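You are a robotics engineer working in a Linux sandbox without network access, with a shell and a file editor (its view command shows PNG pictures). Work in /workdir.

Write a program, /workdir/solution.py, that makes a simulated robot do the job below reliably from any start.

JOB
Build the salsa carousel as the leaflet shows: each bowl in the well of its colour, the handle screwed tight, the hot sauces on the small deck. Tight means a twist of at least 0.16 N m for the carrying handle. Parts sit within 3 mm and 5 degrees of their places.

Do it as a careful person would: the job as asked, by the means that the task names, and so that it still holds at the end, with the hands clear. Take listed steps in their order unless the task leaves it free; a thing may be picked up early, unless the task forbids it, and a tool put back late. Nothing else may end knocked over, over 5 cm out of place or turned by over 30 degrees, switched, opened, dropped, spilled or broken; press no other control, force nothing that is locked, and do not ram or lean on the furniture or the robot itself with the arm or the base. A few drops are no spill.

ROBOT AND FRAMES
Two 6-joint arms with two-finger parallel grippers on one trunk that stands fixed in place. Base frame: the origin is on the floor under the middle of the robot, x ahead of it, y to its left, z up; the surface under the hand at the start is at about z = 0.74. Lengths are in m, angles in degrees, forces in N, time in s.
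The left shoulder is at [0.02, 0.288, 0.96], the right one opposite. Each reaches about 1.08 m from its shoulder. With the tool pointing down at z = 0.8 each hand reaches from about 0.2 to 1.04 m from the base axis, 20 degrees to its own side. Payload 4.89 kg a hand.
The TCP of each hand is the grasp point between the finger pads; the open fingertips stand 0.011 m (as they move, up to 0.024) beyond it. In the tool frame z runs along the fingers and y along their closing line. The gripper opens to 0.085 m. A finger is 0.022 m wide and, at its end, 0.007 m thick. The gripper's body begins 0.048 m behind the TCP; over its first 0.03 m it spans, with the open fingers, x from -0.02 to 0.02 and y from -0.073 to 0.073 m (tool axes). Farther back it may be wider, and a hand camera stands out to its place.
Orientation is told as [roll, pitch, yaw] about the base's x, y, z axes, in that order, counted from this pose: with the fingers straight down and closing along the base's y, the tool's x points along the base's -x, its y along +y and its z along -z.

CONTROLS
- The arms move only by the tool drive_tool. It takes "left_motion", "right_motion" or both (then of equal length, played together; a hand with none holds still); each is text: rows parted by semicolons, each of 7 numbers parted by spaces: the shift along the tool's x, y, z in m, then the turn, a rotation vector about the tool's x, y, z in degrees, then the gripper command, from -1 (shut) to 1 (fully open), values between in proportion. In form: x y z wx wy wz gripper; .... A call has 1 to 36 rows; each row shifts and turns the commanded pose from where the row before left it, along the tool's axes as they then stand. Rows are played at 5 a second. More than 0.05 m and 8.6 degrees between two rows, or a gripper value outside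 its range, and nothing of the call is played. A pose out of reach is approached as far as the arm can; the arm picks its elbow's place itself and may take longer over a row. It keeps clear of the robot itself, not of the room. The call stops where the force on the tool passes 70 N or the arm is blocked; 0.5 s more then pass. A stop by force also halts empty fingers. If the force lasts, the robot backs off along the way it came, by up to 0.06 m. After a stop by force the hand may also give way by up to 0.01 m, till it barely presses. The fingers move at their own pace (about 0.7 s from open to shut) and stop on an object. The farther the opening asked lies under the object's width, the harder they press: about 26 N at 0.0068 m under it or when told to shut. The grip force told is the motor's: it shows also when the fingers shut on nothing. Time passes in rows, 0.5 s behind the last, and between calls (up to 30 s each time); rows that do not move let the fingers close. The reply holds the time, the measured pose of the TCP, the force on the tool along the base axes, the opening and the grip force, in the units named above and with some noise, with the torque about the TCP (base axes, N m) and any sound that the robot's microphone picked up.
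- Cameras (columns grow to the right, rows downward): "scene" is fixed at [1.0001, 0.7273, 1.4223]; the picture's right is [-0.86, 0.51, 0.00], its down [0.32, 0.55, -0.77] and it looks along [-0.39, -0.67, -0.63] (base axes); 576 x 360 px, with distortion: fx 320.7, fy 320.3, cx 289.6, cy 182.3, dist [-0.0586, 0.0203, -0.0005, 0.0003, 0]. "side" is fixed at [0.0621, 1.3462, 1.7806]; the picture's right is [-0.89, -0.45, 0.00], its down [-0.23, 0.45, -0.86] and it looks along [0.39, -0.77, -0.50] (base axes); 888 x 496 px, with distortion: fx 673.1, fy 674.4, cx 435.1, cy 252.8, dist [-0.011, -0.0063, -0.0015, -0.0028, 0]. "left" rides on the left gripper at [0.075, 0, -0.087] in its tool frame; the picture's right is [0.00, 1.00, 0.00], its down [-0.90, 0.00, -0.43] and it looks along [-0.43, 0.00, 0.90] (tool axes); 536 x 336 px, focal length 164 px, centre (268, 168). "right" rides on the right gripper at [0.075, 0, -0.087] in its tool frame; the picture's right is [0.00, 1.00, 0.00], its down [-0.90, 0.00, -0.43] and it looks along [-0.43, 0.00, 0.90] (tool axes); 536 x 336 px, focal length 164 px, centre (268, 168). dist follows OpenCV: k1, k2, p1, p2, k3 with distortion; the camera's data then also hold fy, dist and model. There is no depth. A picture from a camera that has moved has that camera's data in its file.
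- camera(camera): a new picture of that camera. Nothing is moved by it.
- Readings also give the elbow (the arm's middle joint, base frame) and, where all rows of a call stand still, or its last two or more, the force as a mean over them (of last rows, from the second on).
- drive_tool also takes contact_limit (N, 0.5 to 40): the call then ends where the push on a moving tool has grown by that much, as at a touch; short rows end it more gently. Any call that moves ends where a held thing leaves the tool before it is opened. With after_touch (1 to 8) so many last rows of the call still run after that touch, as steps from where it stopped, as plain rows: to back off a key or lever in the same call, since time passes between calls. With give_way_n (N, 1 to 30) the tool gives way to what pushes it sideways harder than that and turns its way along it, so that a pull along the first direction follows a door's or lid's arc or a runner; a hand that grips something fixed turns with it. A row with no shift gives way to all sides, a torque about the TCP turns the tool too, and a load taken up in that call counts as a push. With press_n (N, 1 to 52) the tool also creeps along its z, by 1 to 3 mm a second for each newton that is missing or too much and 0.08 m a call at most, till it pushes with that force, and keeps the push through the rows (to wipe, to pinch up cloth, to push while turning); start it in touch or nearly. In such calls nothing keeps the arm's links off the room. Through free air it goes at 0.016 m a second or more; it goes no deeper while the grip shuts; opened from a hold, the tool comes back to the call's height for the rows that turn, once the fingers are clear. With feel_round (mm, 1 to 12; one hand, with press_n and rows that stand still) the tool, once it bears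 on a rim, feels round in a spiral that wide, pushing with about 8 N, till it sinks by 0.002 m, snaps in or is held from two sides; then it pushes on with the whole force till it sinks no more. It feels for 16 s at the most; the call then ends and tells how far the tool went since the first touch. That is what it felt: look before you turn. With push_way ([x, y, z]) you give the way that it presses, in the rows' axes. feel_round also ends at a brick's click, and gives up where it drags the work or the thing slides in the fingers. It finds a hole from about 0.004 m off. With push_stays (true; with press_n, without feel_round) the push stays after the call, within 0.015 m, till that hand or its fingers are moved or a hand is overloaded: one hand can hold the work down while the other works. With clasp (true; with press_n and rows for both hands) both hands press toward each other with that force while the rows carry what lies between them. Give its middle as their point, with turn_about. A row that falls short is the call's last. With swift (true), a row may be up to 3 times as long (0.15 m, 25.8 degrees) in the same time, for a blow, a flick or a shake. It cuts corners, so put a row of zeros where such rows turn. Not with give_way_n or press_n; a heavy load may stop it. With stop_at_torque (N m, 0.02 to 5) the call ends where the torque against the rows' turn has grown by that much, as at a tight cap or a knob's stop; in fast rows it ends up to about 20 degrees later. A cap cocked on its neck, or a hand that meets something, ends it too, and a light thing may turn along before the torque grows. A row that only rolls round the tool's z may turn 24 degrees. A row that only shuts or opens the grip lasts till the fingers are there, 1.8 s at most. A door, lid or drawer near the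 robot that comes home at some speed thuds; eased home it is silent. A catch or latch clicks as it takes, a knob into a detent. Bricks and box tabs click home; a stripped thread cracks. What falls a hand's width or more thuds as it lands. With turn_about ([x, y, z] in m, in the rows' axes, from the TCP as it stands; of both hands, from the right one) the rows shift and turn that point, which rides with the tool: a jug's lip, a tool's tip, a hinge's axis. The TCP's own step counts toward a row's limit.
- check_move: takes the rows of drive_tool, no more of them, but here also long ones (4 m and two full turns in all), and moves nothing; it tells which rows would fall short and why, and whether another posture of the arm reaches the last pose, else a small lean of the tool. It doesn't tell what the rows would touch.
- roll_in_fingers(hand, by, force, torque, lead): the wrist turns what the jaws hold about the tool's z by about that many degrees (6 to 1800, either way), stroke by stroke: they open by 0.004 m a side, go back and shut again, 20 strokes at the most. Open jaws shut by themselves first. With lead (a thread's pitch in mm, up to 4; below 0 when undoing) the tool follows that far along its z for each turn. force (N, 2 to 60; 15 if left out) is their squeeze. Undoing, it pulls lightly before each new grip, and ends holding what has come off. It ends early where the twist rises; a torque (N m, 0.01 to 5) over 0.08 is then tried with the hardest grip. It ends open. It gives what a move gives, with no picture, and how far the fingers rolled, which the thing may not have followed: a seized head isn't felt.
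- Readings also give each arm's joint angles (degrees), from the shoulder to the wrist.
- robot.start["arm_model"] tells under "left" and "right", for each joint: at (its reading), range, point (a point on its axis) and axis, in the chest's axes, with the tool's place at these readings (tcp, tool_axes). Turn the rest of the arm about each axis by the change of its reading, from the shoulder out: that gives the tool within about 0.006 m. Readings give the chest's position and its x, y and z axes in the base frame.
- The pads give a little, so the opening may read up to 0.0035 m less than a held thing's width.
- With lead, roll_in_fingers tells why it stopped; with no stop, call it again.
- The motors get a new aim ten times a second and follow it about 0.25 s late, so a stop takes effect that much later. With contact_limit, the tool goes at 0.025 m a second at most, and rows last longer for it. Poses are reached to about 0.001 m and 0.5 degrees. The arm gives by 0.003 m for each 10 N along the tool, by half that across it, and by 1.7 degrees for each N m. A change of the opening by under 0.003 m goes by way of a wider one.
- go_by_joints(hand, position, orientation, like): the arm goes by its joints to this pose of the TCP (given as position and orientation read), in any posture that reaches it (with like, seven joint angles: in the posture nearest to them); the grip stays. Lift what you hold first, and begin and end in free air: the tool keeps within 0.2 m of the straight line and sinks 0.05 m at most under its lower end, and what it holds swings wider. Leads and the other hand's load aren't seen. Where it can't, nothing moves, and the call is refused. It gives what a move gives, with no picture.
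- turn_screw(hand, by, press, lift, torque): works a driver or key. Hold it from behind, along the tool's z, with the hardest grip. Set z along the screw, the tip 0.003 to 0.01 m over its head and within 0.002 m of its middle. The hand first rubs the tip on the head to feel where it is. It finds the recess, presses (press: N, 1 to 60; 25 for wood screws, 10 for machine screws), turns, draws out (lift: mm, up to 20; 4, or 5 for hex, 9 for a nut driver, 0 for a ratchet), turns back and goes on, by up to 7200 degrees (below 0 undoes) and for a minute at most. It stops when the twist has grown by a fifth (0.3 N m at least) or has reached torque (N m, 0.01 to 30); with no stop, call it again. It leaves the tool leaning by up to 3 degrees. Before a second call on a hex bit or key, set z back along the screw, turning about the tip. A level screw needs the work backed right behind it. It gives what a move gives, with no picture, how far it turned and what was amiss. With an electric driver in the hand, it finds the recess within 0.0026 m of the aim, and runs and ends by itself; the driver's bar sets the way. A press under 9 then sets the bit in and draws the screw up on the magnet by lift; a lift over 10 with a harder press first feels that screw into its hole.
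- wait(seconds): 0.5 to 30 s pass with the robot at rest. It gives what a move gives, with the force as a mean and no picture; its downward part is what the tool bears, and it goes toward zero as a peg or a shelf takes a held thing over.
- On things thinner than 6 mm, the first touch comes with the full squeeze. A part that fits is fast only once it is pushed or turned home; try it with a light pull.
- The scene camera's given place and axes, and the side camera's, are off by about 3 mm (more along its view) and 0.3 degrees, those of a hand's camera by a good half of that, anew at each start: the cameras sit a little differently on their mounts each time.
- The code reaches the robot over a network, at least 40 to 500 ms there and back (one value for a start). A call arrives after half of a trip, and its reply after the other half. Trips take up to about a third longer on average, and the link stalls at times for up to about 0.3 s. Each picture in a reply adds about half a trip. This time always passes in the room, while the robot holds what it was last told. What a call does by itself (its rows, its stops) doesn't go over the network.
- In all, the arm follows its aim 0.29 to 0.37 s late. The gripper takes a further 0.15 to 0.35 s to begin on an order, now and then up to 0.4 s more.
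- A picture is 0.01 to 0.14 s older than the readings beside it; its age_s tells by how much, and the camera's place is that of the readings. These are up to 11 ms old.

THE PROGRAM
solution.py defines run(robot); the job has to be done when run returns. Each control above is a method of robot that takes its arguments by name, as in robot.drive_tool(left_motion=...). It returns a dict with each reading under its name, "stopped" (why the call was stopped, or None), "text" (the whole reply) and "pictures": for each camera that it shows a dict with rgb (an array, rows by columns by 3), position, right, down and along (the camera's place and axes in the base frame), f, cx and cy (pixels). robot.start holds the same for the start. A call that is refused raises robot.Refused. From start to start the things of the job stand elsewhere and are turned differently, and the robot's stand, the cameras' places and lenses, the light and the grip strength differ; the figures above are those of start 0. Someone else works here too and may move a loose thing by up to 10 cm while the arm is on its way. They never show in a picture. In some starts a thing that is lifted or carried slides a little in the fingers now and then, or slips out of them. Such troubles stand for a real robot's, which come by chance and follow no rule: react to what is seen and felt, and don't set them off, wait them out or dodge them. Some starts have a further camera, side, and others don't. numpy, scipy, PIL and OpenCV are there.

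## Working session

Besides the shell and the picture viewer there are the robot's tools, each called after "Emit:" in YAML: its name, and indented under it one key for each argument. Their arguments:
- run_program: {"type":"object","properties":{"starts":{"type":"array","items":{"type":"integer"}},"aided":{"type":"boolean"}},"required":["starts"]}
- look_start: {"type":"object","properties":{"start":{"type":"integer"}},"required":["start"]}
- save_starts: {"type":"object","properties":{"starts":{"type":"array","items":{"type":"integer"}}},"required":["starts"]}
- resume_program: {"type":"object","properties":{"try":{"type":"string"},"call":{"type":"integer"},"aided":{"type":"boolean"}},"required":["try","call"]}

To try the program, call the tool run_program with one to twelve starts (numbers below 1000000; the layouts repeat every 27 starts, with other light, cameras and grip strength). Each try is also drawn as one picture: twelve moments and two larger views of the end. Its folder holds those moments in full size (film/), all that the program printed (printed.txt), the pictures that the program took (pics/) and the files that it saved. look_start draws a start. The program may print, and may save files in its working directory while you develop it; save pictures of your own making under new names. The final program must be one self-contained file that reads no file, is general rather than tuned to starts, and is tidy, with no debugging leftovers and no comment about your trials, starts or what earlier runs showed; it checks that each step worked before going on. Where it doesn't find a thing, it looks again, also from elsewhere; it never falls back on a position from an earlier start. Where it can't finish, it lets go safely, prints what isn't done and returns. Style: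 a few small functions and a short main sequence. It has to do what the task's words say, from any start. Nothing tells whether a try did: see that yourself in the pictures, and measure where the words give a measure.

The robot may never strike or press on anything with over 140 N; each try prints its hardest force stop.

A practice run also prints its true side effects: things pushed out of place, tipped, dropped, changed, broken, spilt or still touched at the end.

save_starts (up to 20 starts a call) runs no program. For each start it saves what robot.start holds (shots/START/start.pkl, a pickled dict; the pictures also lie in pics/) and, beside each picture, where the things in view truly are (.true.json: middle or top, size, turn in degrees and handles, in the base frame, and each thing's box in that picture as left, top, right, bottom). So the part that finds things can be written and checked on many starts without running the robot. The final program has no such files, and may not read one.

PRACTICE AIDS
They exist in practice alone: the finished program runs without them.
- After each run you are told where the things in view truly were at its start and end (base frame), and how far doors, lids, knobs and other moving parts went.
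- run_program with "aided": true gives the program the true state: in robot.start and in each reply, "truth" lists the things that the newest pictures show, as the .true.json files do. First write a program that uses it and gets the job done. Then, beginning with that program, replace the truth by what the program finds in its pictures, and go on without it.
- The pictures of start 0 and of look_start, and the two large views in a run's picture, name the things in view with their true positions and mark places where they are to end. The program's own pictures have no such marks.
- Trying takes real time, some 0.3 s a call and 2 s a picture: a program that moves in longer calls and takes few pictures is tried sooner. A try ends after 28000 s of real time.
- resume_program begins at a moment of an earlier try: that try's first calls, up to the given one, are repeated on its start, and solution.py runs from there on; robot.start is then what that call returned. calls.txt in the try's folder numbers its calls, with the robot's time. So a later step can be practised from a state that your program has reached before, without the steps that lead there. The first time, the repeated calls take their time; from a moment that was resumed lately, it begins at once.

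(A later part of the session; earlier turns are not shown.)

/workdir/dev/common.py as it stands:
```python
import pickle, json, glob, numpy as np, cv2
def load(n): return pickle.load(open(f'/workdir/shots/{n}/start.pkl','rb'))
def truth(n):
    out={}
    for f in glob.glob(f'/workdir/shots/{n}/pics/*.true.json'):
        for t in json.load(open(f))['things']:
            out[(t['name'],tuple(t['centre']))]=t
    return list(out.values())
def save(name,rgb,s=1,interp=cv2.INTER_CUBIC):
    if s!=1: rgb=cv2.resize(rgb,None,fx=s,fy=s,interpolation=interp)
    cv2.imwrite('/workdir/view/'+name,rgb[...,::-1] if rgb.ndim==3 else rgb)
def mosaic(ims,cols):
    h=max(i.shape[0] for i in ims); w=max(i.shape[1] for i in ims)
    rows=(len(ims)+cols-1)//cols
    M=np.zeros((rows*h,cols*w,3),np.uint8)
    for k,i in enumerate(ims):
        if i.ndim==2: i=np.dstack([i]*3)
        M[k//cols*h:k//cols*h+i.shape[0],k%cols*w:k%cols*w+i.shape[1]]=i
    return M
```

Emit:
run_program:
  starts: [1]
  aided: true

```text
start 1: the program ran to its end; ended at 102 s after 72 calls; force stops 0; side effects: none; picture: runs/004_start1/film.png
truly, at the start (base frame, m): carousel foot middle [0.638, -0.108, 0.823], turned -89.0 degrees; bearing ring middle [0.862, -0.517, 0.745], turned -39.0 degrees; large deck middle [0.654, 0.286, 0.768], turned -112.0 degrees; spacer tube middle [0.415, -0.531, 0.751], turned 87.0 degrees; small deck middle [0.685, -0.297, 0.767], turned -146.0 degrees; red salsa bowl middle [0.716, -0.489, 0.768], turned -54.0 degrees; green salsa bowl middle [0.516, -0.384, 0.768], turned -5.0 degrees; yellow salsa bowl middle [0.49, -0.205, 0.758], turned 45.0 degrees; blue salsa bowl middle [0.585, -0.599, 0.758], turned -177.0 degrees; hot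 sauce bottle middle [0.485, -0.075, 0.788], turned -47.0 degrees; hot sauce bottle middle [0.475, 0.23, 0.798], turned 25.0 degrees; hot sauce bottle middle [0.732, 0.017, 0.788], turned -114.0 degrees; carrying handle middle [0.504, -0.281, 0.798], turned 175.0 degrees; deck board middle [0.613, 0.19, 0.745], turned -90.0 degrees; bowl board middle [0.613, -0.4, 0.75], turned -90.0 degrees; carousel leaflet middle [0.916, -0.134, 0.873], turned -95.0 degrees
truly, at the end (base frame, m): carousel foot middle [0.703, -0.141, 0.823], turned -83.0 degrees; bearing ring middle [0.862, -0.517, 0.745], turned -39.0 degrees; large deck middle [0.654, 0.286, 0.768], turned -112.0 degrees; spacer tube middle [0.415, -0.531, 0.751], turned 87.0 degrees; small deck middle [0.685, -0.297, 0.767], turned -146.0 degrees; red salsa bowl middle [0.716, -0.489, 0.768], turned -54.0 degrees; green salsa bowl middle [0.516, -0.384, 0.768], turned -5.0 degrees; yellow salsa bowl middle [0.49, -0.205, 0.758], turned 45.0 degrees; blue salsa bowl middle [0.585, -0.599, 0.758], turned -177.0 degrees; hot sauce bottle middle [0.485, -0.075, 0.788], turned -47.0 degrees; hot sauce bottle middle [0.475, 0.23, 0.798], turned 25.0 degrees; hot sauce bottle middle [0.732, 0.017, 0.788], turned -114.0 degrees; carrying handle middle [0.504, -0.281, 0.798], turned 175.0 degrees; deck board middle [0.613, 0.19, 0.745], turned -90.0 degrees; folded blue t-shirt middle [0.647, 0.591, 0.75], turned -91.0 degrees; folded blue t-shirt middle [0.643, 0.598, 0.771], turned -89.0 degrees
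.2972  0.975 ] [0.1, -35.0, 44.9] err [-3.1 -0.3  5. ] 0.0 F [-0.4, -0.2, 0.4] T [0.01, -0.01, 0.02] w 0.0852 0.0
move r t=78.1 [ 0.6409 -0.1059  0.9691] [-0.2, 0.1, 0.0] err [ 2.9  2.1 -0.9] 0.2 F [0.6, 0.2, -0.4] T [0.0, -0.01, 0.01] w 0.0852 0.1
move r t=79.1 [ 0.6366 -0.11    0.9397] [0.2, -0.3, 0.1] err [-1.4 -2.  -0.3] 0.4 F [0.1, 0.3, -0.4] T [0.03, -0.01, 0.02] w 0.0852 0.0
settled r t=80.3 [ 0.637  -0.1098  0.9396] [0.1, -0.3, 0.1] err [-1.  -1.8 -0.4] 0.3 F [0.6, -0.2, -0.5] T [0.02, 0.02, 0.05] w 0.0852 0.1
pic 0.8329370021820068 call 0.7409415245056152
move r t=81.4 [ 0.637  -0.1096  0.9716] [0.2, -0.4, 0.1] err [0.  0.2 1.6] 0.1 F [-0.9, -0.2, 0.5] T [-0.02, 0.0, -0.02] w 0.0852 0.0
move r t=83.8 [ 0.6391 -0.1084  0.9682] [-0.3, -39.6, 45.1] err [ 1.1 -0.4 -1.8] 0.5 F [0.2, 0.0, -0.2] T [-0.01, 0.0, -0.02] w 0.0852 0.0
move r t=85.0 [ 0.6387 -0.1075  0.9206] [0.3, -40.1, 44.8] err [0.7 0.5 0.6] 0.3 F [-1.1, 0.2, 0.1] T [0.03, 0.01, 0.03] w 0.0852 0.0
settled r t=86.1 [ 0.6387 -0.1075  0.9206] [0.3, -40.1, 44.8] err [0.7 0.5 0.6] 0.3 F [-0.3, 0.3, 0.4] T [-0.03, -0.01, 0.0] w 0.0852 0.1
pic 0.9342255592346191 call 0.6733295917510986
move r t=88.7 [ 0.5015 -0.3026  1.0511] [0.3, -0.2, 0.2] err [ 1.5 -2.6  1.1] 0.4 F [-0.2, -1.0, 0.1] T [0.04, 0.01, 0.01] w 0.0852 0.0
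move l t=90.2 [0.4489 0.3996 0.9699] [0.0, 0.1, 0.0] err [-2.6  0.4 -0.1] 0.1 F [-0.1, -0.1, -0.5] T [0.01, 0.01, 0.01] w 0.0854 0.1
move l t=92.4 [0.6917 0.2861 0.9714] [0.1, 0.2, 0.0] err [-2.3  0.1  1.4] 0.2 F [1.0, 0.0, 0.6] T [0.01, 0.03, -0.01] w 0.0854 0.0
move l t=93.8 [0.696  0.2849 0.8592] [-0.1, -0.3, 0.0] err [ 2.  -1.1 -0.8] 0.3 F [-0.2, -0.4, 0.9] T [0.02, -0.01, 0.01] w 0.0854 0.1
settled l t=95.0 [0.6959 0.2851 0.8594] [-0.2, -0.4, 0.0] err [ 1.9 -0.9 -0.6] 0.4 F [0.8, 0.1, -0.2] T [0.02, -0.01, 0.01] w 0.0854 0.0
pic 0.7671473026275635 call 0.678919792175293
move l t=96.5 [0.6986 0.2869 0.9715] [-0.2, -0.5, 0.0] err [2.7 1.8 1.5] 0.1 F [0.2, -0.1, -0.3] T [-0.02, -0.01, 0.0] w 0.0854 0.1
move l t=98.8 [0.6535 0.286  0.9691] [0.1, -34.7, -45.0] err [-0.5  0.  -0.9] 0.3 F [0.6, 0.0, -0.4] T [-0.01, -0.01, -0.02] w 0.0854 0.0
move l t=100.4 [0.6544 0.2839 0.8187] [-0.2, -35.1, -44.9] err [ 0.4 -2.1 -1.3] 0.2 F [-0.2, -0.1, 0.4] T [-0.01, 0.0, -0.01] w 0.0854 0.1
settled l t=101.6 [0.6544 0.284  0.8187] [-0.2, -35.1, -44.9] err [ 0.4 -2.  -1.3] 0.2 F [0.0, -0.1, -0.1] T [-0.02, 0.02, 0.0] w 0.0854 0.2
pic 1.134265661239624 call 0.6789467334747314
real 88.91039443016052
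```

```bash
cd /workdir/dev; python3 -c "
from common import *
S=pickle.load(open('../runs/004_start1/shots.pkl','rb'))
save('a.png',mosaic([s['rgb'][40:280,68:468][::-1,::-1] for s in S],4))
for s in S: print([t['centre'] for t in s['truth'] if t['name']=='carousel foot'], s['read']['clock'])
"
```

```text
[[0.638, -0.108, 0.823]] 10.3
[[0.638, -0.108, 0.823]] 17.5
[[0.638, -0.108, 0.823]] 24.8
[[0.638, -0.108, 0.823]] 31.6
[[0.638, -0.108, 0.823]] 39.9
[[0.638, -0.108, 0.823]] 47.5
[[0.638, -0.108, 0.823]] 53.6
[[0.638, -0.108, 0.823]] 60.1
[[0.703, -0.141, 0.823]] 67.1
[[0.703, -0.141, 0.823]] 74.0
[[0.703, -0.141, 0.823]] 80.3
[[0.703, -0.141, 0.823]] 86.1
[[0.703, -0.141, 0.823]] 95.0
[[0.703, -0.141, 0.823]] 101.6
```

View /workdir/view/a.png

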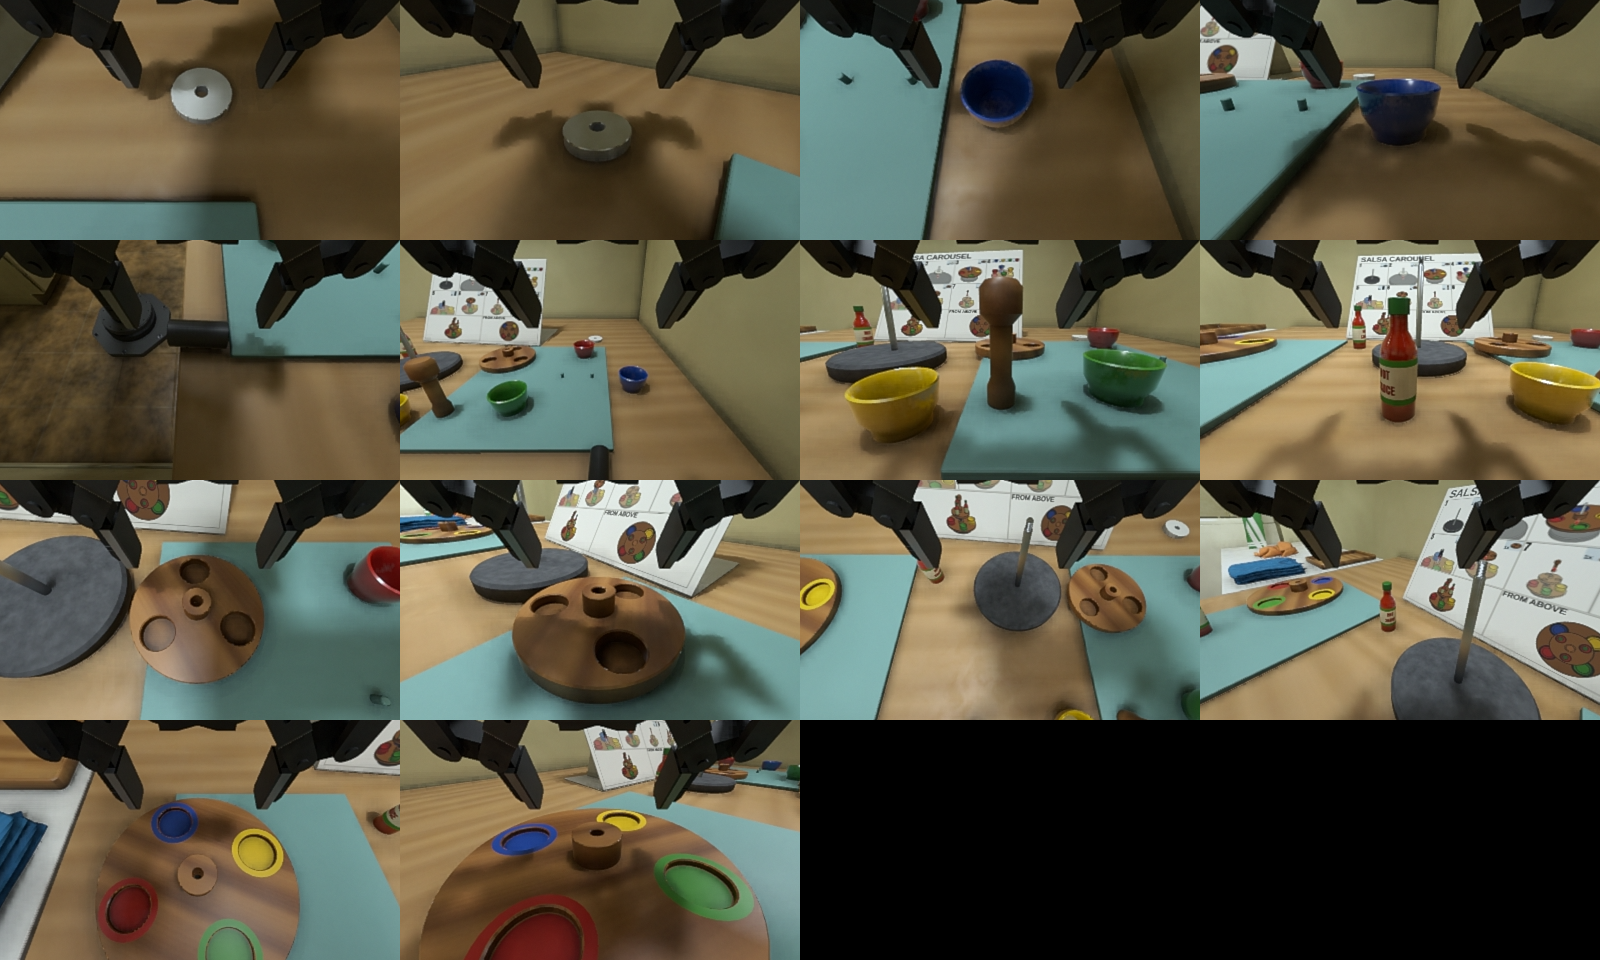

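```bash
cd /workdir/dev; cat > calib.py <<'E'
from common import *
from scipy.spatial.transform import Rotation as Rot
from scipy.optimize import least_squares
import itertools
def axes(p):
    A=np.array([p['right'],p['down'],p['along']]).T
    u,_,v=np.linalg.svd(A); return u@v
def gmask():
    m=np.full((336,536),255,np.uint8)
    cv2.fillPoly(m,[np.array([[0,336],[95,235],[145,222],[190,182],[220,184],[220,225],[205,262],[331,262],[316,225],[316,184],[346,182],[391,222],[441,235],[536,336]])],0)
    return m
def feats(p):
    g=cv2.cvtColor(p['rgb'],cv2.COLOR_RGB2GRAY)
    k,d=cv2.SIFT_create(contrastThreshold=0.015,enable_precise_upscale=True).detectAndCompute(g,gmask())
    uv=np.array([q.pt for q in k])
    return uv,d
def calibrate(S,off=0.0,verbose=True,free=False):
    F=[feats(p) for p in S]; M=[]
    for i,j in itertools.combinations(range(len(S)),2):
        for a,b in cv2.BFMatcher().knnMatch(F[i][1],F[j][1],k=2):
            if a.distance<0.75*b.distance: M.append((i,j,*F[i][0][a.queryIdx],*F[j][0][a.trainIdx]))
    M=np.array(M); I=M[:,0].astype(int); J=M[:,1].astype(int)
    A=np.array([axes(p) for p in S]); P=np.array([p['position'] for p in S])
    def res(x,sel):
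        A2=A@Rot.from_rotvec(x[3:6]).as_matrix(); P2=P+A@x[:3]
        def ray(k,uv):
            q=(uv+off-[268,168])/(164.1*(1+x[6])); q=q*(1+x[7]*(q**2).sum(1))[:,None]
            d=np.c_[q,np.ones(len(uv))]; d=np.einsum('nij,nj->ni',A2[k],d); return d/np.linalg.norm(d,axis=1)[:,None]
        a=ray(I[sel],M[sel,2:4]); b=ray(J[sel],M[sel,4:6]); t=P2[J[sel]]-P2[I[sel]]
        return (np.cross(a,b)*t).sum(1)/np.sqrt((np.cross(t,a)**2).sum(1)+(np.cross(t,b)**2).sum(1)+1e-12)*164
    x=np.zeros(8); sel=np.abs(res(x,slice(None)))<3
    sig=np.array([.002,.002,.003,.003,.003,.003]+([.05,.05] if free else [1e-6,1e-6]))
    r=least_squares(lambda x:np.r_[res(x,sel)/0.3,x/sig*.5],x,loss='cauchy',x_scale=sig)
    e=res(r.x,sel); cov=np.linalg.inv(r.jac.T@r.jac)
    if verbose: print(len(M),sel.sum(),'mad %.2f -> %.2f'%(np.median(np.abs(res(x,sel))),np.median(np.abs(e))),np.round(r.x[:3]*1000,2),np.round(np.degrees(r.x[3:6]),2),np.round(r.x[6:],4),'sd',np.round(np.sqrt(np.diag(cov))[:3]*1000,2))
    return r.x
if __name__=='__main__':
    S=pickle.load(open('../runs/004_start1/shots.pkl','rb'))+pickle.load(open('../runs/003_start1/shots.pkl','rb'))
    S=[s for s in S if s['cam']=='right']
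    for off in (0,0.5):
        calibrate(S,off); calibrate(S,off,free=True)
    calibrate(S[:12],0.5); calibrate(S[12:],0.5)
E
python3 calib.py; grep -E "^(move|settled)" ../runs/004_start1/printed.txt | head -24 | cut -c1-100
```

```text
5672 3480 mad 0.29 -> 0.12 [-0.99  1.63  1.3 ] [-0.01  0.05 -0.22] [ 0. -0.] sd [0.39 0.65 0.29]
5672 3480 mad 0.29 -> 0.12 [-0.95  1.52  1.02] [-0.02  0.05 -0.22] [ 0.0012 -0.0001] sd [0.39 0.63 0.32]
5672 3481 mad 0.28 -> 0.11 [-1.26  0.85  1.22] [ 0.1   0.02 -0.22] [ 0. -0.] sd [0.37 0.59 0.27]
5672 3481 mad 0.28 -> 0.12 [-1.23  0.78  1.01] [ 0.09  0.02 -0.22] [0.0009 0.    ] sd [0.37 0.6  0.3 ]
635 168 mad 0.39 -> 0.19 [-0.28  0.29  0.26] [ 0.14 -0.05 -0.2 ] [ 0. -0.] sd [0.81 0.83 0.79]
3845 2958 mad 0.27 -> 0.11 [-17.52  -4.66 -13.78] [ 0.05 -0.   -0.21] [ 0. -0.] sd [4.87 8.75 7.57]
move l t=2.8 [0.4511 0.399  1.1008] [-0.2, -0.1, 0.0] err [ 1.1 -1.   0.8] 0.2 F [0.0, 0.0, 0.4] T [
move r t=4.1 [ 0.3886 -0.4916  0.9707] [0.1, 0.1, 0.0] err [ 0.6 -0.4  0.7] 0.1 F [-0.2, -0.1, 0.6] 
move r t=7.3 [ 0.8621 -0.5188  0.9701] [0.0, 0.2, 0.0] err [ 0.1 -1.8  0.1] 0.2 F [-0.1, -0.1, -0.1]
move r t=9.1 [ 0.863  -0.5144  0.7765] [0.0, -0.4, 0.0] err [1.  2.6 1.5] 0.4 F [0.4, 1.2, -0.5] T [
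settled r t=10.3 [ 0.8629 -0.5145  0.7766] [-0.1, -0.5, 0.0] err [0.9 2.5 1.6] 0.5 F [0.6, -0.4, -0.
move r t=12.2 [ 0.8619 -0.515   0.9707] [-0.1, -0.5, 0.0] err [-1.  -0.5  0.7] 0.0 F [0.1, 0.4, -0.9
move r t=14.6 [ 0.8686 -0.525   0.9676] [0.1, -34.8, -49.9] err [ 0.2 -0.3 -2.4] 0.3 F [0.3, -0.2, 0
move r t=16.4 [ 0.8685 -0.5261  0.7897] [0.0, -35.2, -50.3] err [ 0.1 -1.4 -0.3] 0.4 F [-0.2, 0.9, -
settled r t=17.5 [ 0.8685 -0.526   0.7895] [0.0, -35.2, -50.3] err [ 0.1 -1.3 -0.5] 0.4 F [-0.9, -0.
move r t=19.5 [ 0.8671 -0.525   0.9728] [-0.1, -35.1, -50.3] err [-1.4  1.   2.8] 0.1 F [-0.2, 0.0, 
move r t=21.8 [ 0.5866 -0.6016  0.9703] [0.0, -0.5, 0.2] err [ 1.6 -2.6  0.3] 0.5 F [0.2, -0.9, -0.2
move r t=23.6 [ 0.5858 -0.6004  0.7986] [0.0, 0.4, 0.2] err [ 0.8 -1.4 -1.4] 0.4 F [0.1, 0.2, 0.2] T
settled r t=24.8 [ 0.5855 -0.6003  0.7984] [0.0, 0.4, 0.2] err [ 0.5 -1.3 -1.6] 0.4 F [0.0, -0.4, 0.
move r t=26.7 [ 0.5849 -0.5971  0.9694] [0.0, 0.3, 0.2] err [-0.6  3.2 -0.6] 0.1 F [0.3, 0.1, -0.2] 
move r t=28.7 [ 0.5842 -0.599   0.9711] [-0.3, -44.6, 0.0] err [-0.8  0.   1.1] 0.5 F [-0.3, -0.1, 0
move r t=30.4 [ 0.5846 -0.5988  0.7879] [0.1, -45.0, -0.3] err [-0.4  0.2 -2.1] 0.2 F [0.6, 0.7, 0.0
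settled r t=31.6 [ 0.5846 -0.5988  0.7879] [0.1, -45.0, -0.3] err [-0.4  0.2 -2.1] 0.2 F [-0.7, 0.6,
move r t=33.5 [ 0.5857 -0.6002  0.9734] [0.1, -45.0, -0.3] err [ 1.1 -1.4  3.4] 0.0 F [0.1, 0.5, 0.2
move r t=36.9 [ 0.4154 -0.5318  0.9684] [-0.2, -0.1, 90.5] err [ 0.4 -0.8 -1.6] 0.5 F [0.1, -0.4, -0
move r t=38.7 [ 0.4157 -0.5321  0.7862] [0.0, -0.2, 90.0] err [ 0.7 -1.1  1.2] 0.2 F [-0.3, 0.1, 0.8
settled r t=39.9 [ 0.4158 -0.5322  0.7861] [-0.1, -0.1, 89.9] err [ 0.8 -1.2  1.1] 0.2 F [0.3, 0.9, 
move r t=41.8 [ 0.4145 -0.5302  0.9688] [-0.2, 0.0, 89.9] err [-1.3  2.  -1.2] 0.1 F [0.6, -0.7, -0.
move r t=45.2 [ 0.4146 -0.5312  0.9701] [0.3, -39.5, -0.2] err [-0.4 -0.2  0.1] 0.6 F [-1.3, 0.4, -0
move r t=46.3 [ 0.4151 -0.5298  0.9339] [-0.1, -39.7, -0.2] err [1.000e-01 1.200e+00 1.489e+02] 0.4 
```

```bash
cd /workdir/dev; grep -A1 stopped ../runs/004_start1/printed.txt | cut -c1-300; cat > geo.py <<'E'
from calib import *
S=pickle.load(open('../runs/004_start1/shots.pkl','rb'))
X=np.r_[np.array([-1.26,0.85,1.22])/1000,np.radians([0.1,0.02,-0.22])]
def cam(p):
    A=axes(p); x=X if p['cam']=='right' else X*0
    return p['position']+A@x[:3], A@Rot.from_rotvec(x[3:6]).as_matrix()
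def proj(p,Q):
    c,A=cam(p); q=(Q-c)@A
    return q[...,:2]/q[...,2:]*164.1+[267.5,167.5]
def plane(p,o,u,v,ur,vr,s=6,grid=10):
    U,V=np.meshgrid(np.arange(ur[0]*s,ur[1]*s+1)/s,np.arange(vr[1]*s,vr[0]*s-1,-1)/s)
    uv=proj(p,np.array(o)+U[...,None]*u/1000+V[...,None]*v/1000).astype(np.float32)
    im=cv2.remap(p['rgb'],uv[...,0],uv[...,1],cv2.INTER_CUBIC)
    im=(255*(im/255.)**0.7).astype(np.uint8)
    m=((U%grid==0)&(V%2==0))|((V%grid==0)&(U%2==0)); im[m]=(0,255,255); im[((U==0)|(V==0))&((U+V)%1==0)]=(255,255,255)
    return im
def side(p,o,ur,vr,s=6):
    d=np.array(o)-cam(p)[0]; u=np.cross(d,[0,0,1]); u/=np.linalg.norm(u)
    print('cam rel',np.round(-d*1000))
    return plane(p,o,u,np.array([0,0,1.]),ur,vr,s)
ex,ey=np.array([1.,0,0]),np.array([0,1.,0])
if __name__=='__main__':
    a=side(S[6],[0.504,-0.281,0.75],(-22,22),(-10,105),7); b=side(S[7],[0.485,-0.075,0.74],(-22,22),(-10,105),7); c=side(S[3],[0.585,-0.599,0.74],(-35,35),(-10,105),7); d=side(S[11],[0.703,-0.141,0.74],(-15,15),(60,175),7)
    save('a.png',np.hstack([a,b,c,d]))
E
python3 geo.py
```

```text
cam rel [-125.   -1.   77.]
cam rel [-126.   -1.   87.]
cam rel [-114.   -1.   57.]
cam rel [-143.  -47.  199.]
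```

View /workdir/view/a.png

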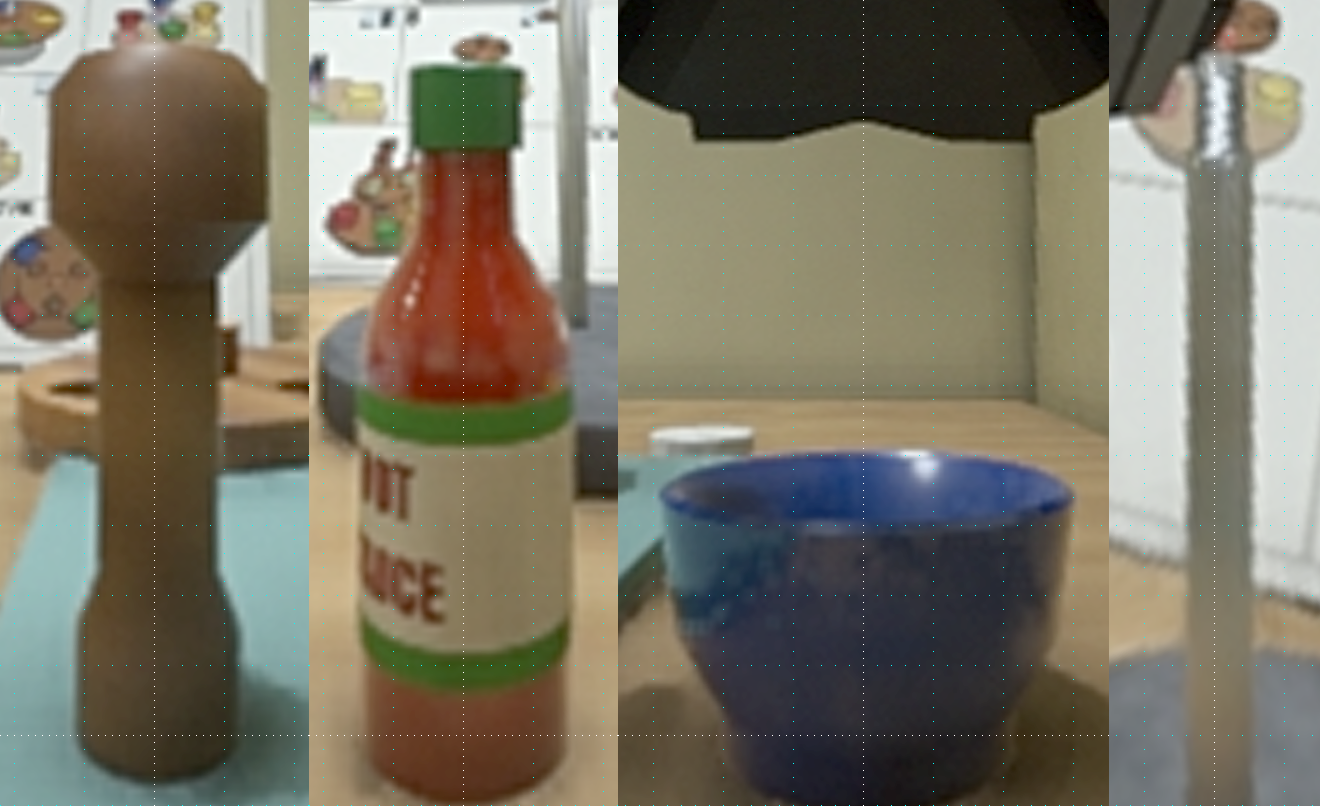

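```bash
cd /workdir/dev; sed -n 25,27p ../runs/004_start1/printed.txt | cut -c1-200; python3 -c "
from geo import *
print(S[5]['read'])
a=plane(S[0],[0.862,-0.517,0.75],-ey,ex,(-30,30),(-35,30),6)
b=plane(S[8],[0.685,-0.297,0.768],-ey,ex,(-70,70),(-70,70),5)
c=plane(S[8],[0.685,-0.297,0.784],-ey,ex,(-30,30),(-30,20),6)
d=plane(S[12],[0.654,0.286,0.766],-ey,ex,(-115,115),(-115,115),3)
M=np.zeros((701,361+701+691,3),np.uint8); M[:391,:361]=a; M[395:696,:361]=c; M[:,361:1062]=b; M[:691,1062:]=d
save('a.png',M)
a=side(S[9],[0.685,-0.297,0.75],(-80,80),(-60,60),4); b=side(S[13],[0.654,0.286,0.75],(-40,100),(-60,60),4); c=side(S[1],[0.862,-0.517,0.74],(-30,30),(-30,50),6)
save('b.png',np.hstack([a,b,c]))
"
```

```text
settled r t=39.9 [ 0.4158 -0.5322  0.7861] [-0.1, -0.1, 89.9] err [ 0.8 -1.2  1.1] 0.2 F [0.3, 0.9, -0.2] T [-0.03, -0.02, -0.02] w 0.0852 0.1
pic 0.878476619720459 call 0.7589912414550781
move r t=41.8 [ 0.4145 -0.5302  0.9688] [-0.2, 0.0, 89.9] err [-1.3  2.  -1.2] 0.1 F [0.6, -0.7, -0.1] T [0.02, -0.02, 0.01] w 0.0852 0.1
{'stopped': None, 'clock': 47.5, 'left_position': [0.4514, 0.3992, 1.1009], 'left_orientation': [0.0, 0.0, 0.0], 'left_ft_force': [-0.5, 0.1, 0.6], 'left_mean force': [0.04, 0.05, -0.04], 'left_ft_torque': [-0.01, -0.04, 0.01], 'left_width': 0.0854, 'left_grip_force': 0.2, 'left_joint angles': [-17.0, -16.8, 0.0, 110.3, 93.5, 90.0, -17.0], 'left_elbow': [-0.054, 0.3751, 1.3689], 'right_position': [0.4151, -0.5298, 0.9337], 'right_orientation': [-0.1, -39.7, -0.2], 'right_ft_force': [0.2, -0.1, -0.7], 'right_mean force': [0.0, -0.11, -0.14], 'right_ft_torque': [0.02, 0.03, 0.03], 'right_width': 0.0852, 'right_grip_force': 0.1, 'right_joint angles': [-64.5, -31.5, 0.0, 158.6, 147.1, 54.9, -57.8], 'right_elbow': [-0.0299, -0.2177, 1.3219], "right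 joints allow a turn about the tool's z of": [230.0, -110.0], 'chest position': [0.0001, -0.0001, 0.9599], 'chest axes': [[1.0, 0.0, 0.0], [0.0, 1.0, 0.0], [0.0, 0.0, 1.0]]}
cam rel [-77. -79.  94.]
cam rel [-78.  77.  97.]
cam rel [-65.  75.  78.]
```

View /workdir/view/a.png

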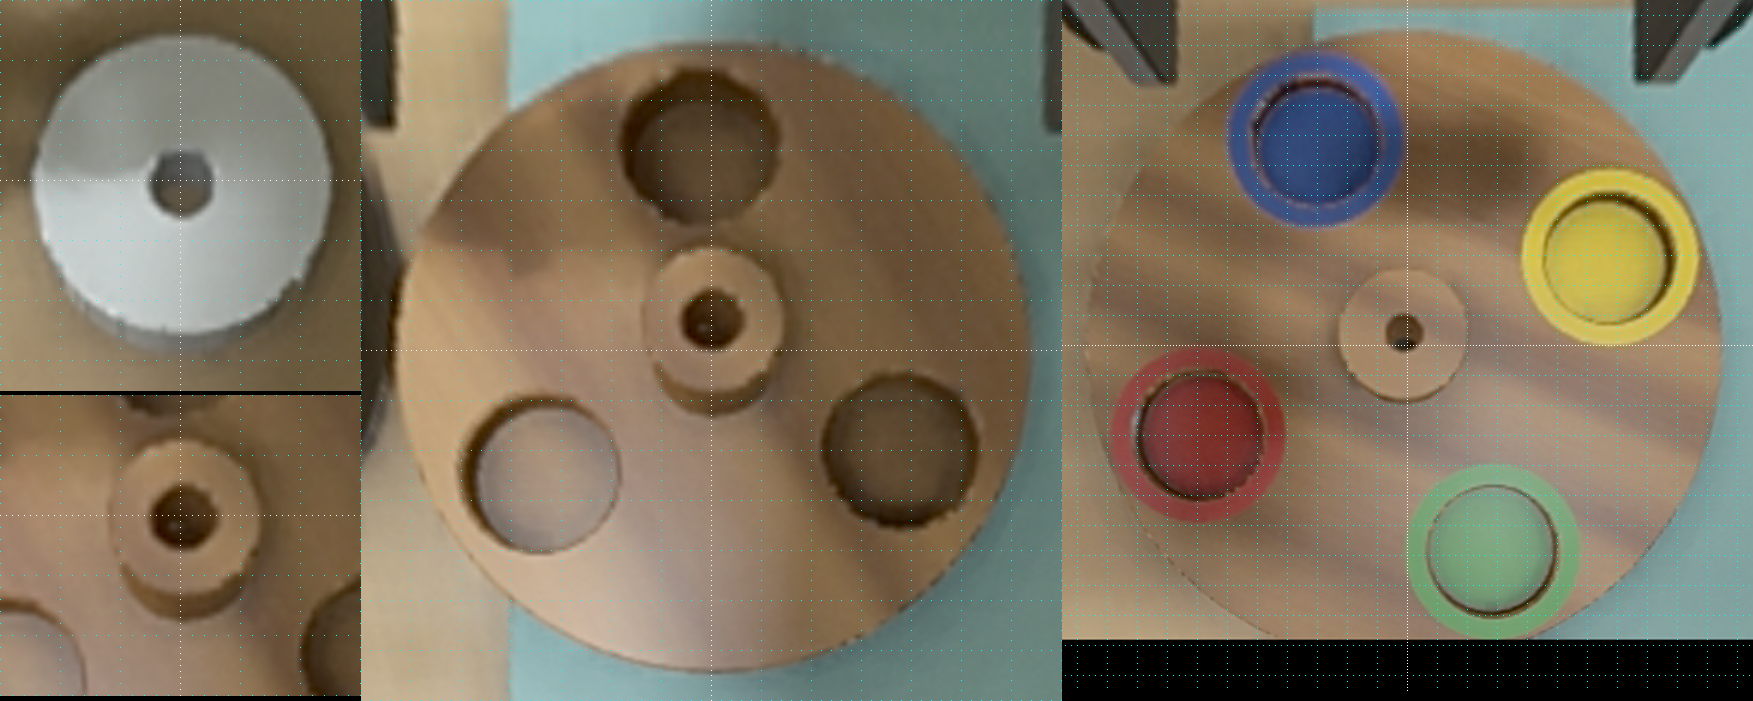

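View /workdir/view/b.png

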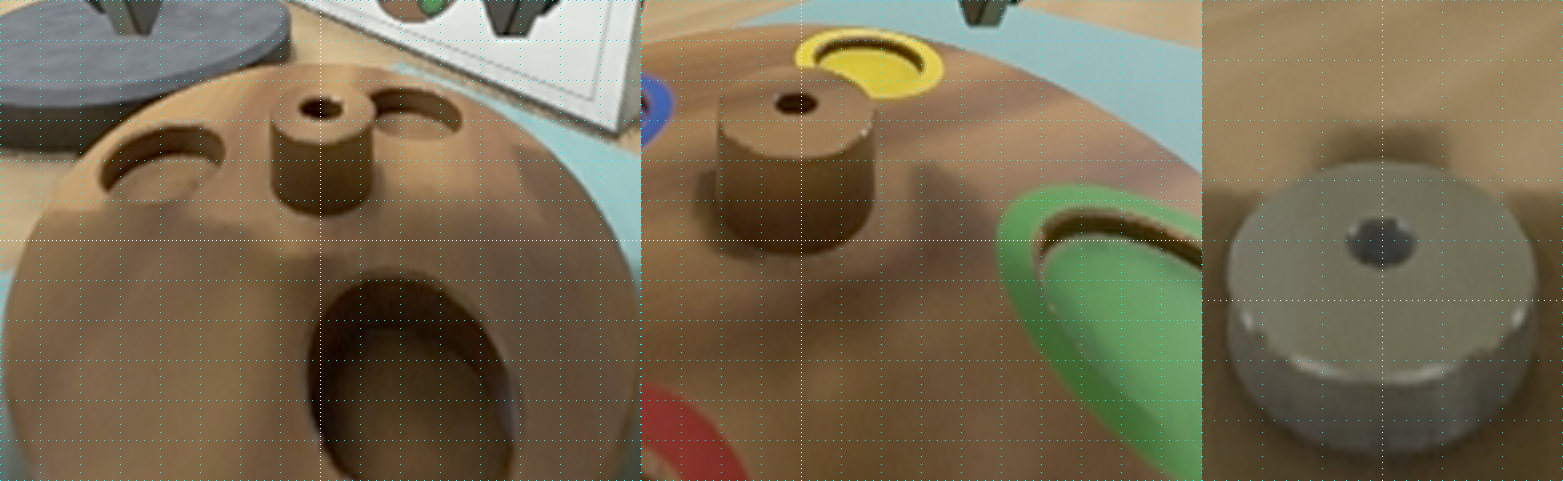

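```bash
cd /workdir; cat > dev/base1.py <<'E'
import numpy as np, cv2, pickle, time
from scipy.spatial.transform import Rotation as Rot
DOWN=np.diag([-1.,1.,-1.])
def axes(rpy): return Rot.from_euler('xyz',rpy,degrees=True).as_matrix()@DOWN
class Bot:
    def __init__(s,robot):
        s.robot=robot; s.r=robot.start; s.g={h:min(1,2*s.r[h+'_width']/0.085-1) if s.r[h+'_grip_force']<3 else -1 for h in('left','right')}; s.shots=[]
        s.aim={h:s.pose(h) for h in s.g}; s.quiet=False
    def pose(s,h): return np.r_[s.r[h+'_position'],s.r[h+'_orientation']]
    def move(s,step=0.04,ang=8.0,hold=0,opts={},**goals):
        goals={h:np.array(g,float) for h,g in goals.items()}
        n=int(max(1,*[np.ceil(max(np.linalg.norm((g-s.aim[h])[:3])/step,np.linalg.norm((g-s.aim[h])[3:])/ang)) for h,g in goals.items()]))
        rows={}
        for h,g in goals.items():
            P=np.linspace(s.aim[h],g,n+1); R=axes(P[:,3:])
            rows[h]=[[*(R[i].T@(P[i+1,:3]-P[i,:3])),*Rot.from_matrix(R[i].T@R[i+1]).as_rotvec(degrees=True),s.g[h]] for i in range(n)]+[[0]*6+[s.g[h]]]*hold
        for i in range(0,n+hold,36):
            s.r=s.robot.drive_tool(**{h+'_motion':'; '.join(' '.join('%.6f'%v for v in r) for r in rows[h][i:i+36]) for h in rows},**opts)
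            if s.r['stopped']: print('  stopped:',s.r['stopped']); break
        for h,g in goals.items():
            s.aim[h]=g; s.show(h)
            if s.r['stopped'] or 'press_n' in opts:
                p=s.pose(h); p[5]=g[5]+(p[5]-g[5]+180)%360-180; s.aim[h]=p
    def by(s,h,d,**k): s.move(**{h:s.aim[h]+np.r_[d,np.zeros(6-len(d))]},**k)
    def grip(s,h,w):
        s.g[h]=float(np.clip(2*w/0.085-1,-1,1)); s.move(**{h:s.aim[h]})
    def show(s,h):
        if s.quiet: return
        r=s.r; np.set_printoptions(suppress=True)
        extra={k:v for k,v in r.items() if k not in('stopped','text','clock','truth','pictures','chest position','chest axes') and not k.split('_',1)[-1] in('position','orientation','ft_force','ft_torque','width','grip_force','joint angles','elbow','mean force') and 'joints allow' not in k}
        print(h[0],'t=%.1f'%r['clock'],r[h+'_position'],'err',np.round((s.pose(h)-s.aim[h])*[1000,1000,1000,1,1,1],1).tolist(),'F',r.get(h+'_mean force',r[h+'_ft_force']),'T',r[h+'_ft_torque'],'w',r[h+'_width'],r[h+'_grip_force'],extra or '')
    def true(s,name): return [t for t in s.r['truth'] if name in t['name']]
    def shot(s,c):
        r=s.robot.camera(camera=c); p=dict(r['pictures'][c]); p['cam']=c
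        p['read']={k:v for k,v in s.r.items() if k not in('pictures','text','truth','arm_model')}; p['truth']=r.get('truth'); s.shots.append(p)
        if 'truth' in r: s.r['truth']=r['truth']
        return p
    def dump(s): pickle.dump(s.shots,open('shots.pkl','wb'))
E
cat dev/base1.py - > solution.py <<'E'
def run(robot):
    b=Bot(robot); h='right'
    b.move(left=[0.45,0.4,1.1,0,0,0],right=[0.6,-0.3,1.0,0,0,0])
    for i in range(3):
        b.by(h,[0.05,0.05,0]); b.by(h,[-0.05,-0.05,0])
    for i in range(6): b.by(h,[0.0004,0,0])
    for i in range(6): b.by(h,[0,-0.0004,0])
    for i in range(3): b.by(h,[0,0,-0.01])
    b.by(h,[0,0,0.03]); b.by(h,[0,0,-0.03],step=0.003)
    b.by(h,[0,0,0.03],step=0.003); b.by(h,[0,0,-0.03],opts=dict(contact_limit=3))
    b.by(h,[0,0,0],hold=10)
    b.move(right=[1.1,-0.5,1.1,0,0,0]); b.by(h,[-0.2,0,0])
E
```

```text
(no output)
```

Emit:
run_program:
  starts: [2]
  aided: true

```text
start 2: the program ran to its end; ended at 44 s after 29 calls; force stops 0; side effects: none; picture: runs/005_start2/film.png
truly, at the start (base frame, m): carousel foot middle [0.647, -0.016, 0.823], turned 90.0 degrees; bearing ring middle [0.73, -0.35, 0.755], turned 173.0 degrees; large deck middle [0.776, 0.264, 0.768], turned 96.0 degrees; spacer tube middle [0.752, -0.292, 0.775], turned 12.0 degrees; small deck middle [0.858, -0.307, 0.767], turned 81.0 degrees; red salsa bowl middle [0.9, -0.151, 0.758], turned -24.0 degrees; green salsa bowl middle [0.767, -0.537, 0.758], turned -115.0 degrees; yellow salsa bowl middle [0.719, -0.161, 0.758], turned 50.0 degrees; blue salsa bowl middle [0.599, -0.458, 0.768], turned -169.0 degrees; hot sauce bottle middle [0.567, 0.145, 0.788], turned 177.0 degrees; hot sauce bottle middle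 [0.815, 0.077, 0.788], turned 20.0 degrees; hot sauce bottle middle [0.637, -0.137, 0.788], turned 120.0 degrees; carrying handle middle [0.627, -0.383, 0.798], turned 110.0 degrees; deck board middle [0.763, 0.24, 0.745], turned -90.0 degrees
truly, at the end (base frame, m): carousel foot middle [0.647, -0.016, 0.823], turned 90.0 degrees; bearing ring middle [0.73, -0.35, 0.755], turned 173.0 degrees; large deck middle [0.776, 0.264, 0.768], turned 96.0 degrees; spacer tube middle [0.752, -0.292, 0.775], turned 12.0 degrees; small deck middle [0.858, -0.307, 0.767], turned 81.0 degrees; red salsa bowl middle [0.9, -0.151, 0.758], turned -24.0 degrees; green salsa bowl middle [0.767, -0.537, 0.758], turned -115.0 degrees; yellow salsa bowl middle [0.719, -0.161, 0.758], turned 50.0 degrees; blue salsa bowl middle [0.599, -0.458, 0.768], turned -169.0 degrees; hot sauce bottle middle [0.567, 0.145, 0.788], turned 177.0 degrees; hot sauce bottle middle [0.815, 0.077, 0.788], turned 20.0 degrees; hot sauce bottle middle [0.637, -0.137, 0.788], turned 120.0 degrees; carrying handle middle [0.627, -0.383, 0.798], turned 110.0 degrees; bowl board middle [0.763, -0.35, 0.75], turned -90.0 degrees
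, -0.1, 1.2] T [0.0, -0.01, 0.05] w 0.0854 0.0 
r t=15.8 [0.6016, -0.2997, 1.0009] err [-0.4, 0.3, 0.9, 0.0, 0.0, 0.0] F [0.0, 0.3, -0.2] T [0.03, -0.02, -0.02] w 0.0854 0.1 
r t=16.8 [0.6016, -0.2997, 1.0009] err [-0.8, 0.3, 0.9, 0.0, 0.0, 0.0] F [-0.3, 0.7, -0.1] T [-0.02, 0.02, 0.0] w 0.0854 0.1 
r t=17.9 [0.6016, -0.3012, 0.9999] err [-0.8, -0.8, -0.1, 0.0, 0.0, 0.0] F [-0.4, 0.0, -0.4] T [-0.04, 0.01, 0.03] w 0.0854 0.0 
r t=19.0 [0.6015, -0.3012, 0.9999] err [-0.9, -0.4, -0.1, 0.0, 0.0, 0.0] F [0.0, -0.4, 1.0] T [0.02, 0.01, 0.04] w 0.0854 0.0 
r t=20.0 [0.6014, -0.3013, 0.9992] err [-1.0, -0.1, -0.8, 0.0, 0.0, 0.0] F [0.1, -0.1, 1.2] T [0.03, 0.03, 0.02] w 0.0854 0.1 
r t=21.1 [0.6014, -0.3013, 0.9992] err [-1.0, 0.3, -0.8, 0.0, 0.0, 0.0] F [-0.6, 0.9, -0.8] T [-0.03, -0.01, -0.01] w 0.0854 0.0 
r t=22.2 [0.6005, -0.3018, 0.9989] err [-1.9, 0.2, -1.1, 0.0, 0.0, 0.0] F [0.5, 0.8, 1.3] T [0.01, -0.01, 0.0] w 0.0854 0.1 
r t=23.2 [0.6011, -0.3027, 1.0002] err [-1.3, -0.3, 0.2, 0.0, 0.0, 0.0] F [0.4, -0.4, -0.4] T [0.01, -0.03, 0.0] w 0.0854 0.0 
r t=24.3 [0.6016, -0.3032, 0.9895] err [-0.8, -0.8, -0.5, 0.0, 0.0, 0.0] F [-0.5, 0.3, 0.4] T [-0.04, 0.01, -0.02] w 0.0854 0.1 
r t=25.4 [0.6027, -0.3029, 0.9792] err [0.3, -0.5, -0.8, 0.0, 0.0, 0.0] F [-0.5, -0.1, 0.3] T [-0.01, -0.02, -0.01] w 0.0854 0.2 
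r t=26.5 [0.601, -0.3026, 0.97] err [-1.4, -0.2, 0.0, 0.0, 0.0, 0.0] F [-0.2, 0.3, -0.2] T [-0.02, -0.02, 0.01] w 0.0854 0.1 
r t=27.5 [0.6008, -0.3041, 0.9996] err [-1.6, -1.7, -0.4, 0.0, -0.1, 0.0] F [-0.2, -0.1, 0.6] T [0.01, 0.0, 0.01] w 0.0854 0.1 
r t=30.6 [0.6012, -0.3025, 0.9715] err [-1.2, -0.1, 1.5, 0.0, 0.0, 0.0] F [0.4, -0.2, -0.4] T [0.0, 0.0, 0.05] w 0.0854 0.0 
r t=33.7 [0.6021, -0.3024, 0.9995] err [-0.3, 0.0, -0.5, 0.0, 0.0, 0.0] F [-0.2, 0.0, -0.6] T [-0.01, -0.01, -0.03] w 0.0854 0.0 
r t=35.7 [0.6026, -0.3019, 0.971] err [0.2, 0.5, 1.0, 0.0, 0.0, 0.0] F [0.6, 0.5, 0.2] T [0.0, 0.03, -0.01] w 0.0854 0.1 
r t=38.8 [0.6027, -0.3019, 0.9711] err [0.3, 0.5, 1.1, 0.0, 0.0, 0.0] F [0.14, 0.03, -0.02] T [0.04, 0.01, 0.04] w 0.0854 0.1 
r t=41.6 [0.918, -0.4254, 1.051] err [-182.0, 74.6, -49.0, 0.0, -0.3, 0.0] F [-0.2, 0.5, -0.6] T [-0.01, 0.0, 0.01] w 0.0854 0.0 {'right hand out of reach, approached as far as the arm can': 'row 9 (row 9: joint 3 at its end (1 is at the shoulder); short by 0.009 m and 0.0 degrees)'}
r t=43.9 [0.7129, -0.429, 1.0501] err [-187.1, 71.0, -49.9, 0.0, -0.1, 0.0] F [-0.1, 0.4, 1.1] T [-0.03, -0.01, 0.03] w 0.0854 0.1
```

```bash
cd /workdir; head -14 runs/005_start2/printed.txt | sed 's/ F .*//'
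```

```text
l t=2.8 [0.4482, 0.3991, 1.1005] err [-1.8, -0.9, 0.5, -0.2, -0.1, 0.0]
r t=2.8 [0.5974, -0.2987, 1.0015] err [-2.6, 1.3, 1.5, -0.1, 0.1, 0.0]
r t=4.1 [0.6478, -0.2455, 1.0001] err [-2.2, 4.5, 0.1, -0.1, 0.1, 0.0]
r t=5.3 [0.5983, -0.2986, 0.9996] err [-1.7, 1.4, -0.4, 0.1, -0.1, 0.0]
r t=6.6 [0.6491, -0.2459, 0.9991] err [-0.9, 4.1, -0.9, -0.1, 0.1, 0.0]
r t=7.9 [0.6004, -0.2978, 1.0002] err [0.4, 2.2, 0.2, 0.1, -0.2, 0.0]
r t=9.1 [0.6497, -0.2483, 1.0011] err [-0.3, 1.7, 1.1, -0.1, 0.1, 0.0]
r t=10.4 [0.6012, -0.2994, 1.0021] err [1.2, 0.6, 2.1, 0.1, -0.2, 0.0]
r t=11.5 [0.6016, -0.2996, 1.002] err [1.2, 0.4, 2.0, 0.0, 0.0, 0.0]
r t=12.6 [0.6016, -0.2997, 1.002] err [0.8, 0.3, 2.0, 0.0, 0.0, 0.0]
r t=13.6 [0.6017, -0.2997, 1.0009] err [0.5, 0.3, 0.9, 0.0, 0.0, 0.0]
r t=14.7 [0.6016, -0.2997, 1.0009] err [0.0, 0.3, 0.9, 0.0, 0.0, 0.0]
r t=15.8 [0.6016, -0.2997, 1.0009] err [-0.4, 0.3, 0.9, 0.0, 0.0, 0.0]
r t=16.8 [0.6016, -0.2997, 1.0009] err [-0.8, 0.3, 0.9, 0.0, 0.0, 0.0]
```

```bash
cd /workdir; cat dev/base1.py - > solution.py <<'E'
def run(robot):
    b=Bot(robot); h='right'; b.quiet=True
    b.move(left=[0.45,0.4,1.1,0,0,0],right=[0.7,-0.1,1.0,0,0,0])
    def e(): return np.round((b.pose(h)-b.aim[h])[:3]*1000,1).tolist()
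    out=[]
    for i in range(5):
        b.by(h,[0.05,0.05,0]); b.by(h,[-0.05,-0.05,0]); out.append(e())
    print('fast',out); out=[]
    for i in range(5):
        b.by(h,[0.05,0.05,0],hold=3); b.by(h,[-0.05,-0.05,0],hold=3); out.append(e())
    print('hold',out); out=[]
    for i in range(5):
        b.by(h,[0,0,0.01]); b.by(h,[0,0,-0.01]); out.append(e())
    print('z10',out); out=[]
    for i in range(16):
        b.by(h,[0.0005,0,0]); out.append(e())
    print('x.5',out); out=[]
    rng=np.random.default_rng(0)
    for k in range(6):
        g=np.r_[np.array([0.7,-0.1,1.0])+rng.uniform(-.03,.03,3),0,0,0]
        b.move(right=g); out=[]
        for i in range(6):
            d=g[:3]-b.pose(h)[:3]; out.append(np.round(d[:2]*1000,1).tolist()); d[2]=-0.002
            b.by(h,d*[0.8,0.8,1])
        print('settle',out)
E
```

```text
(no output)
```

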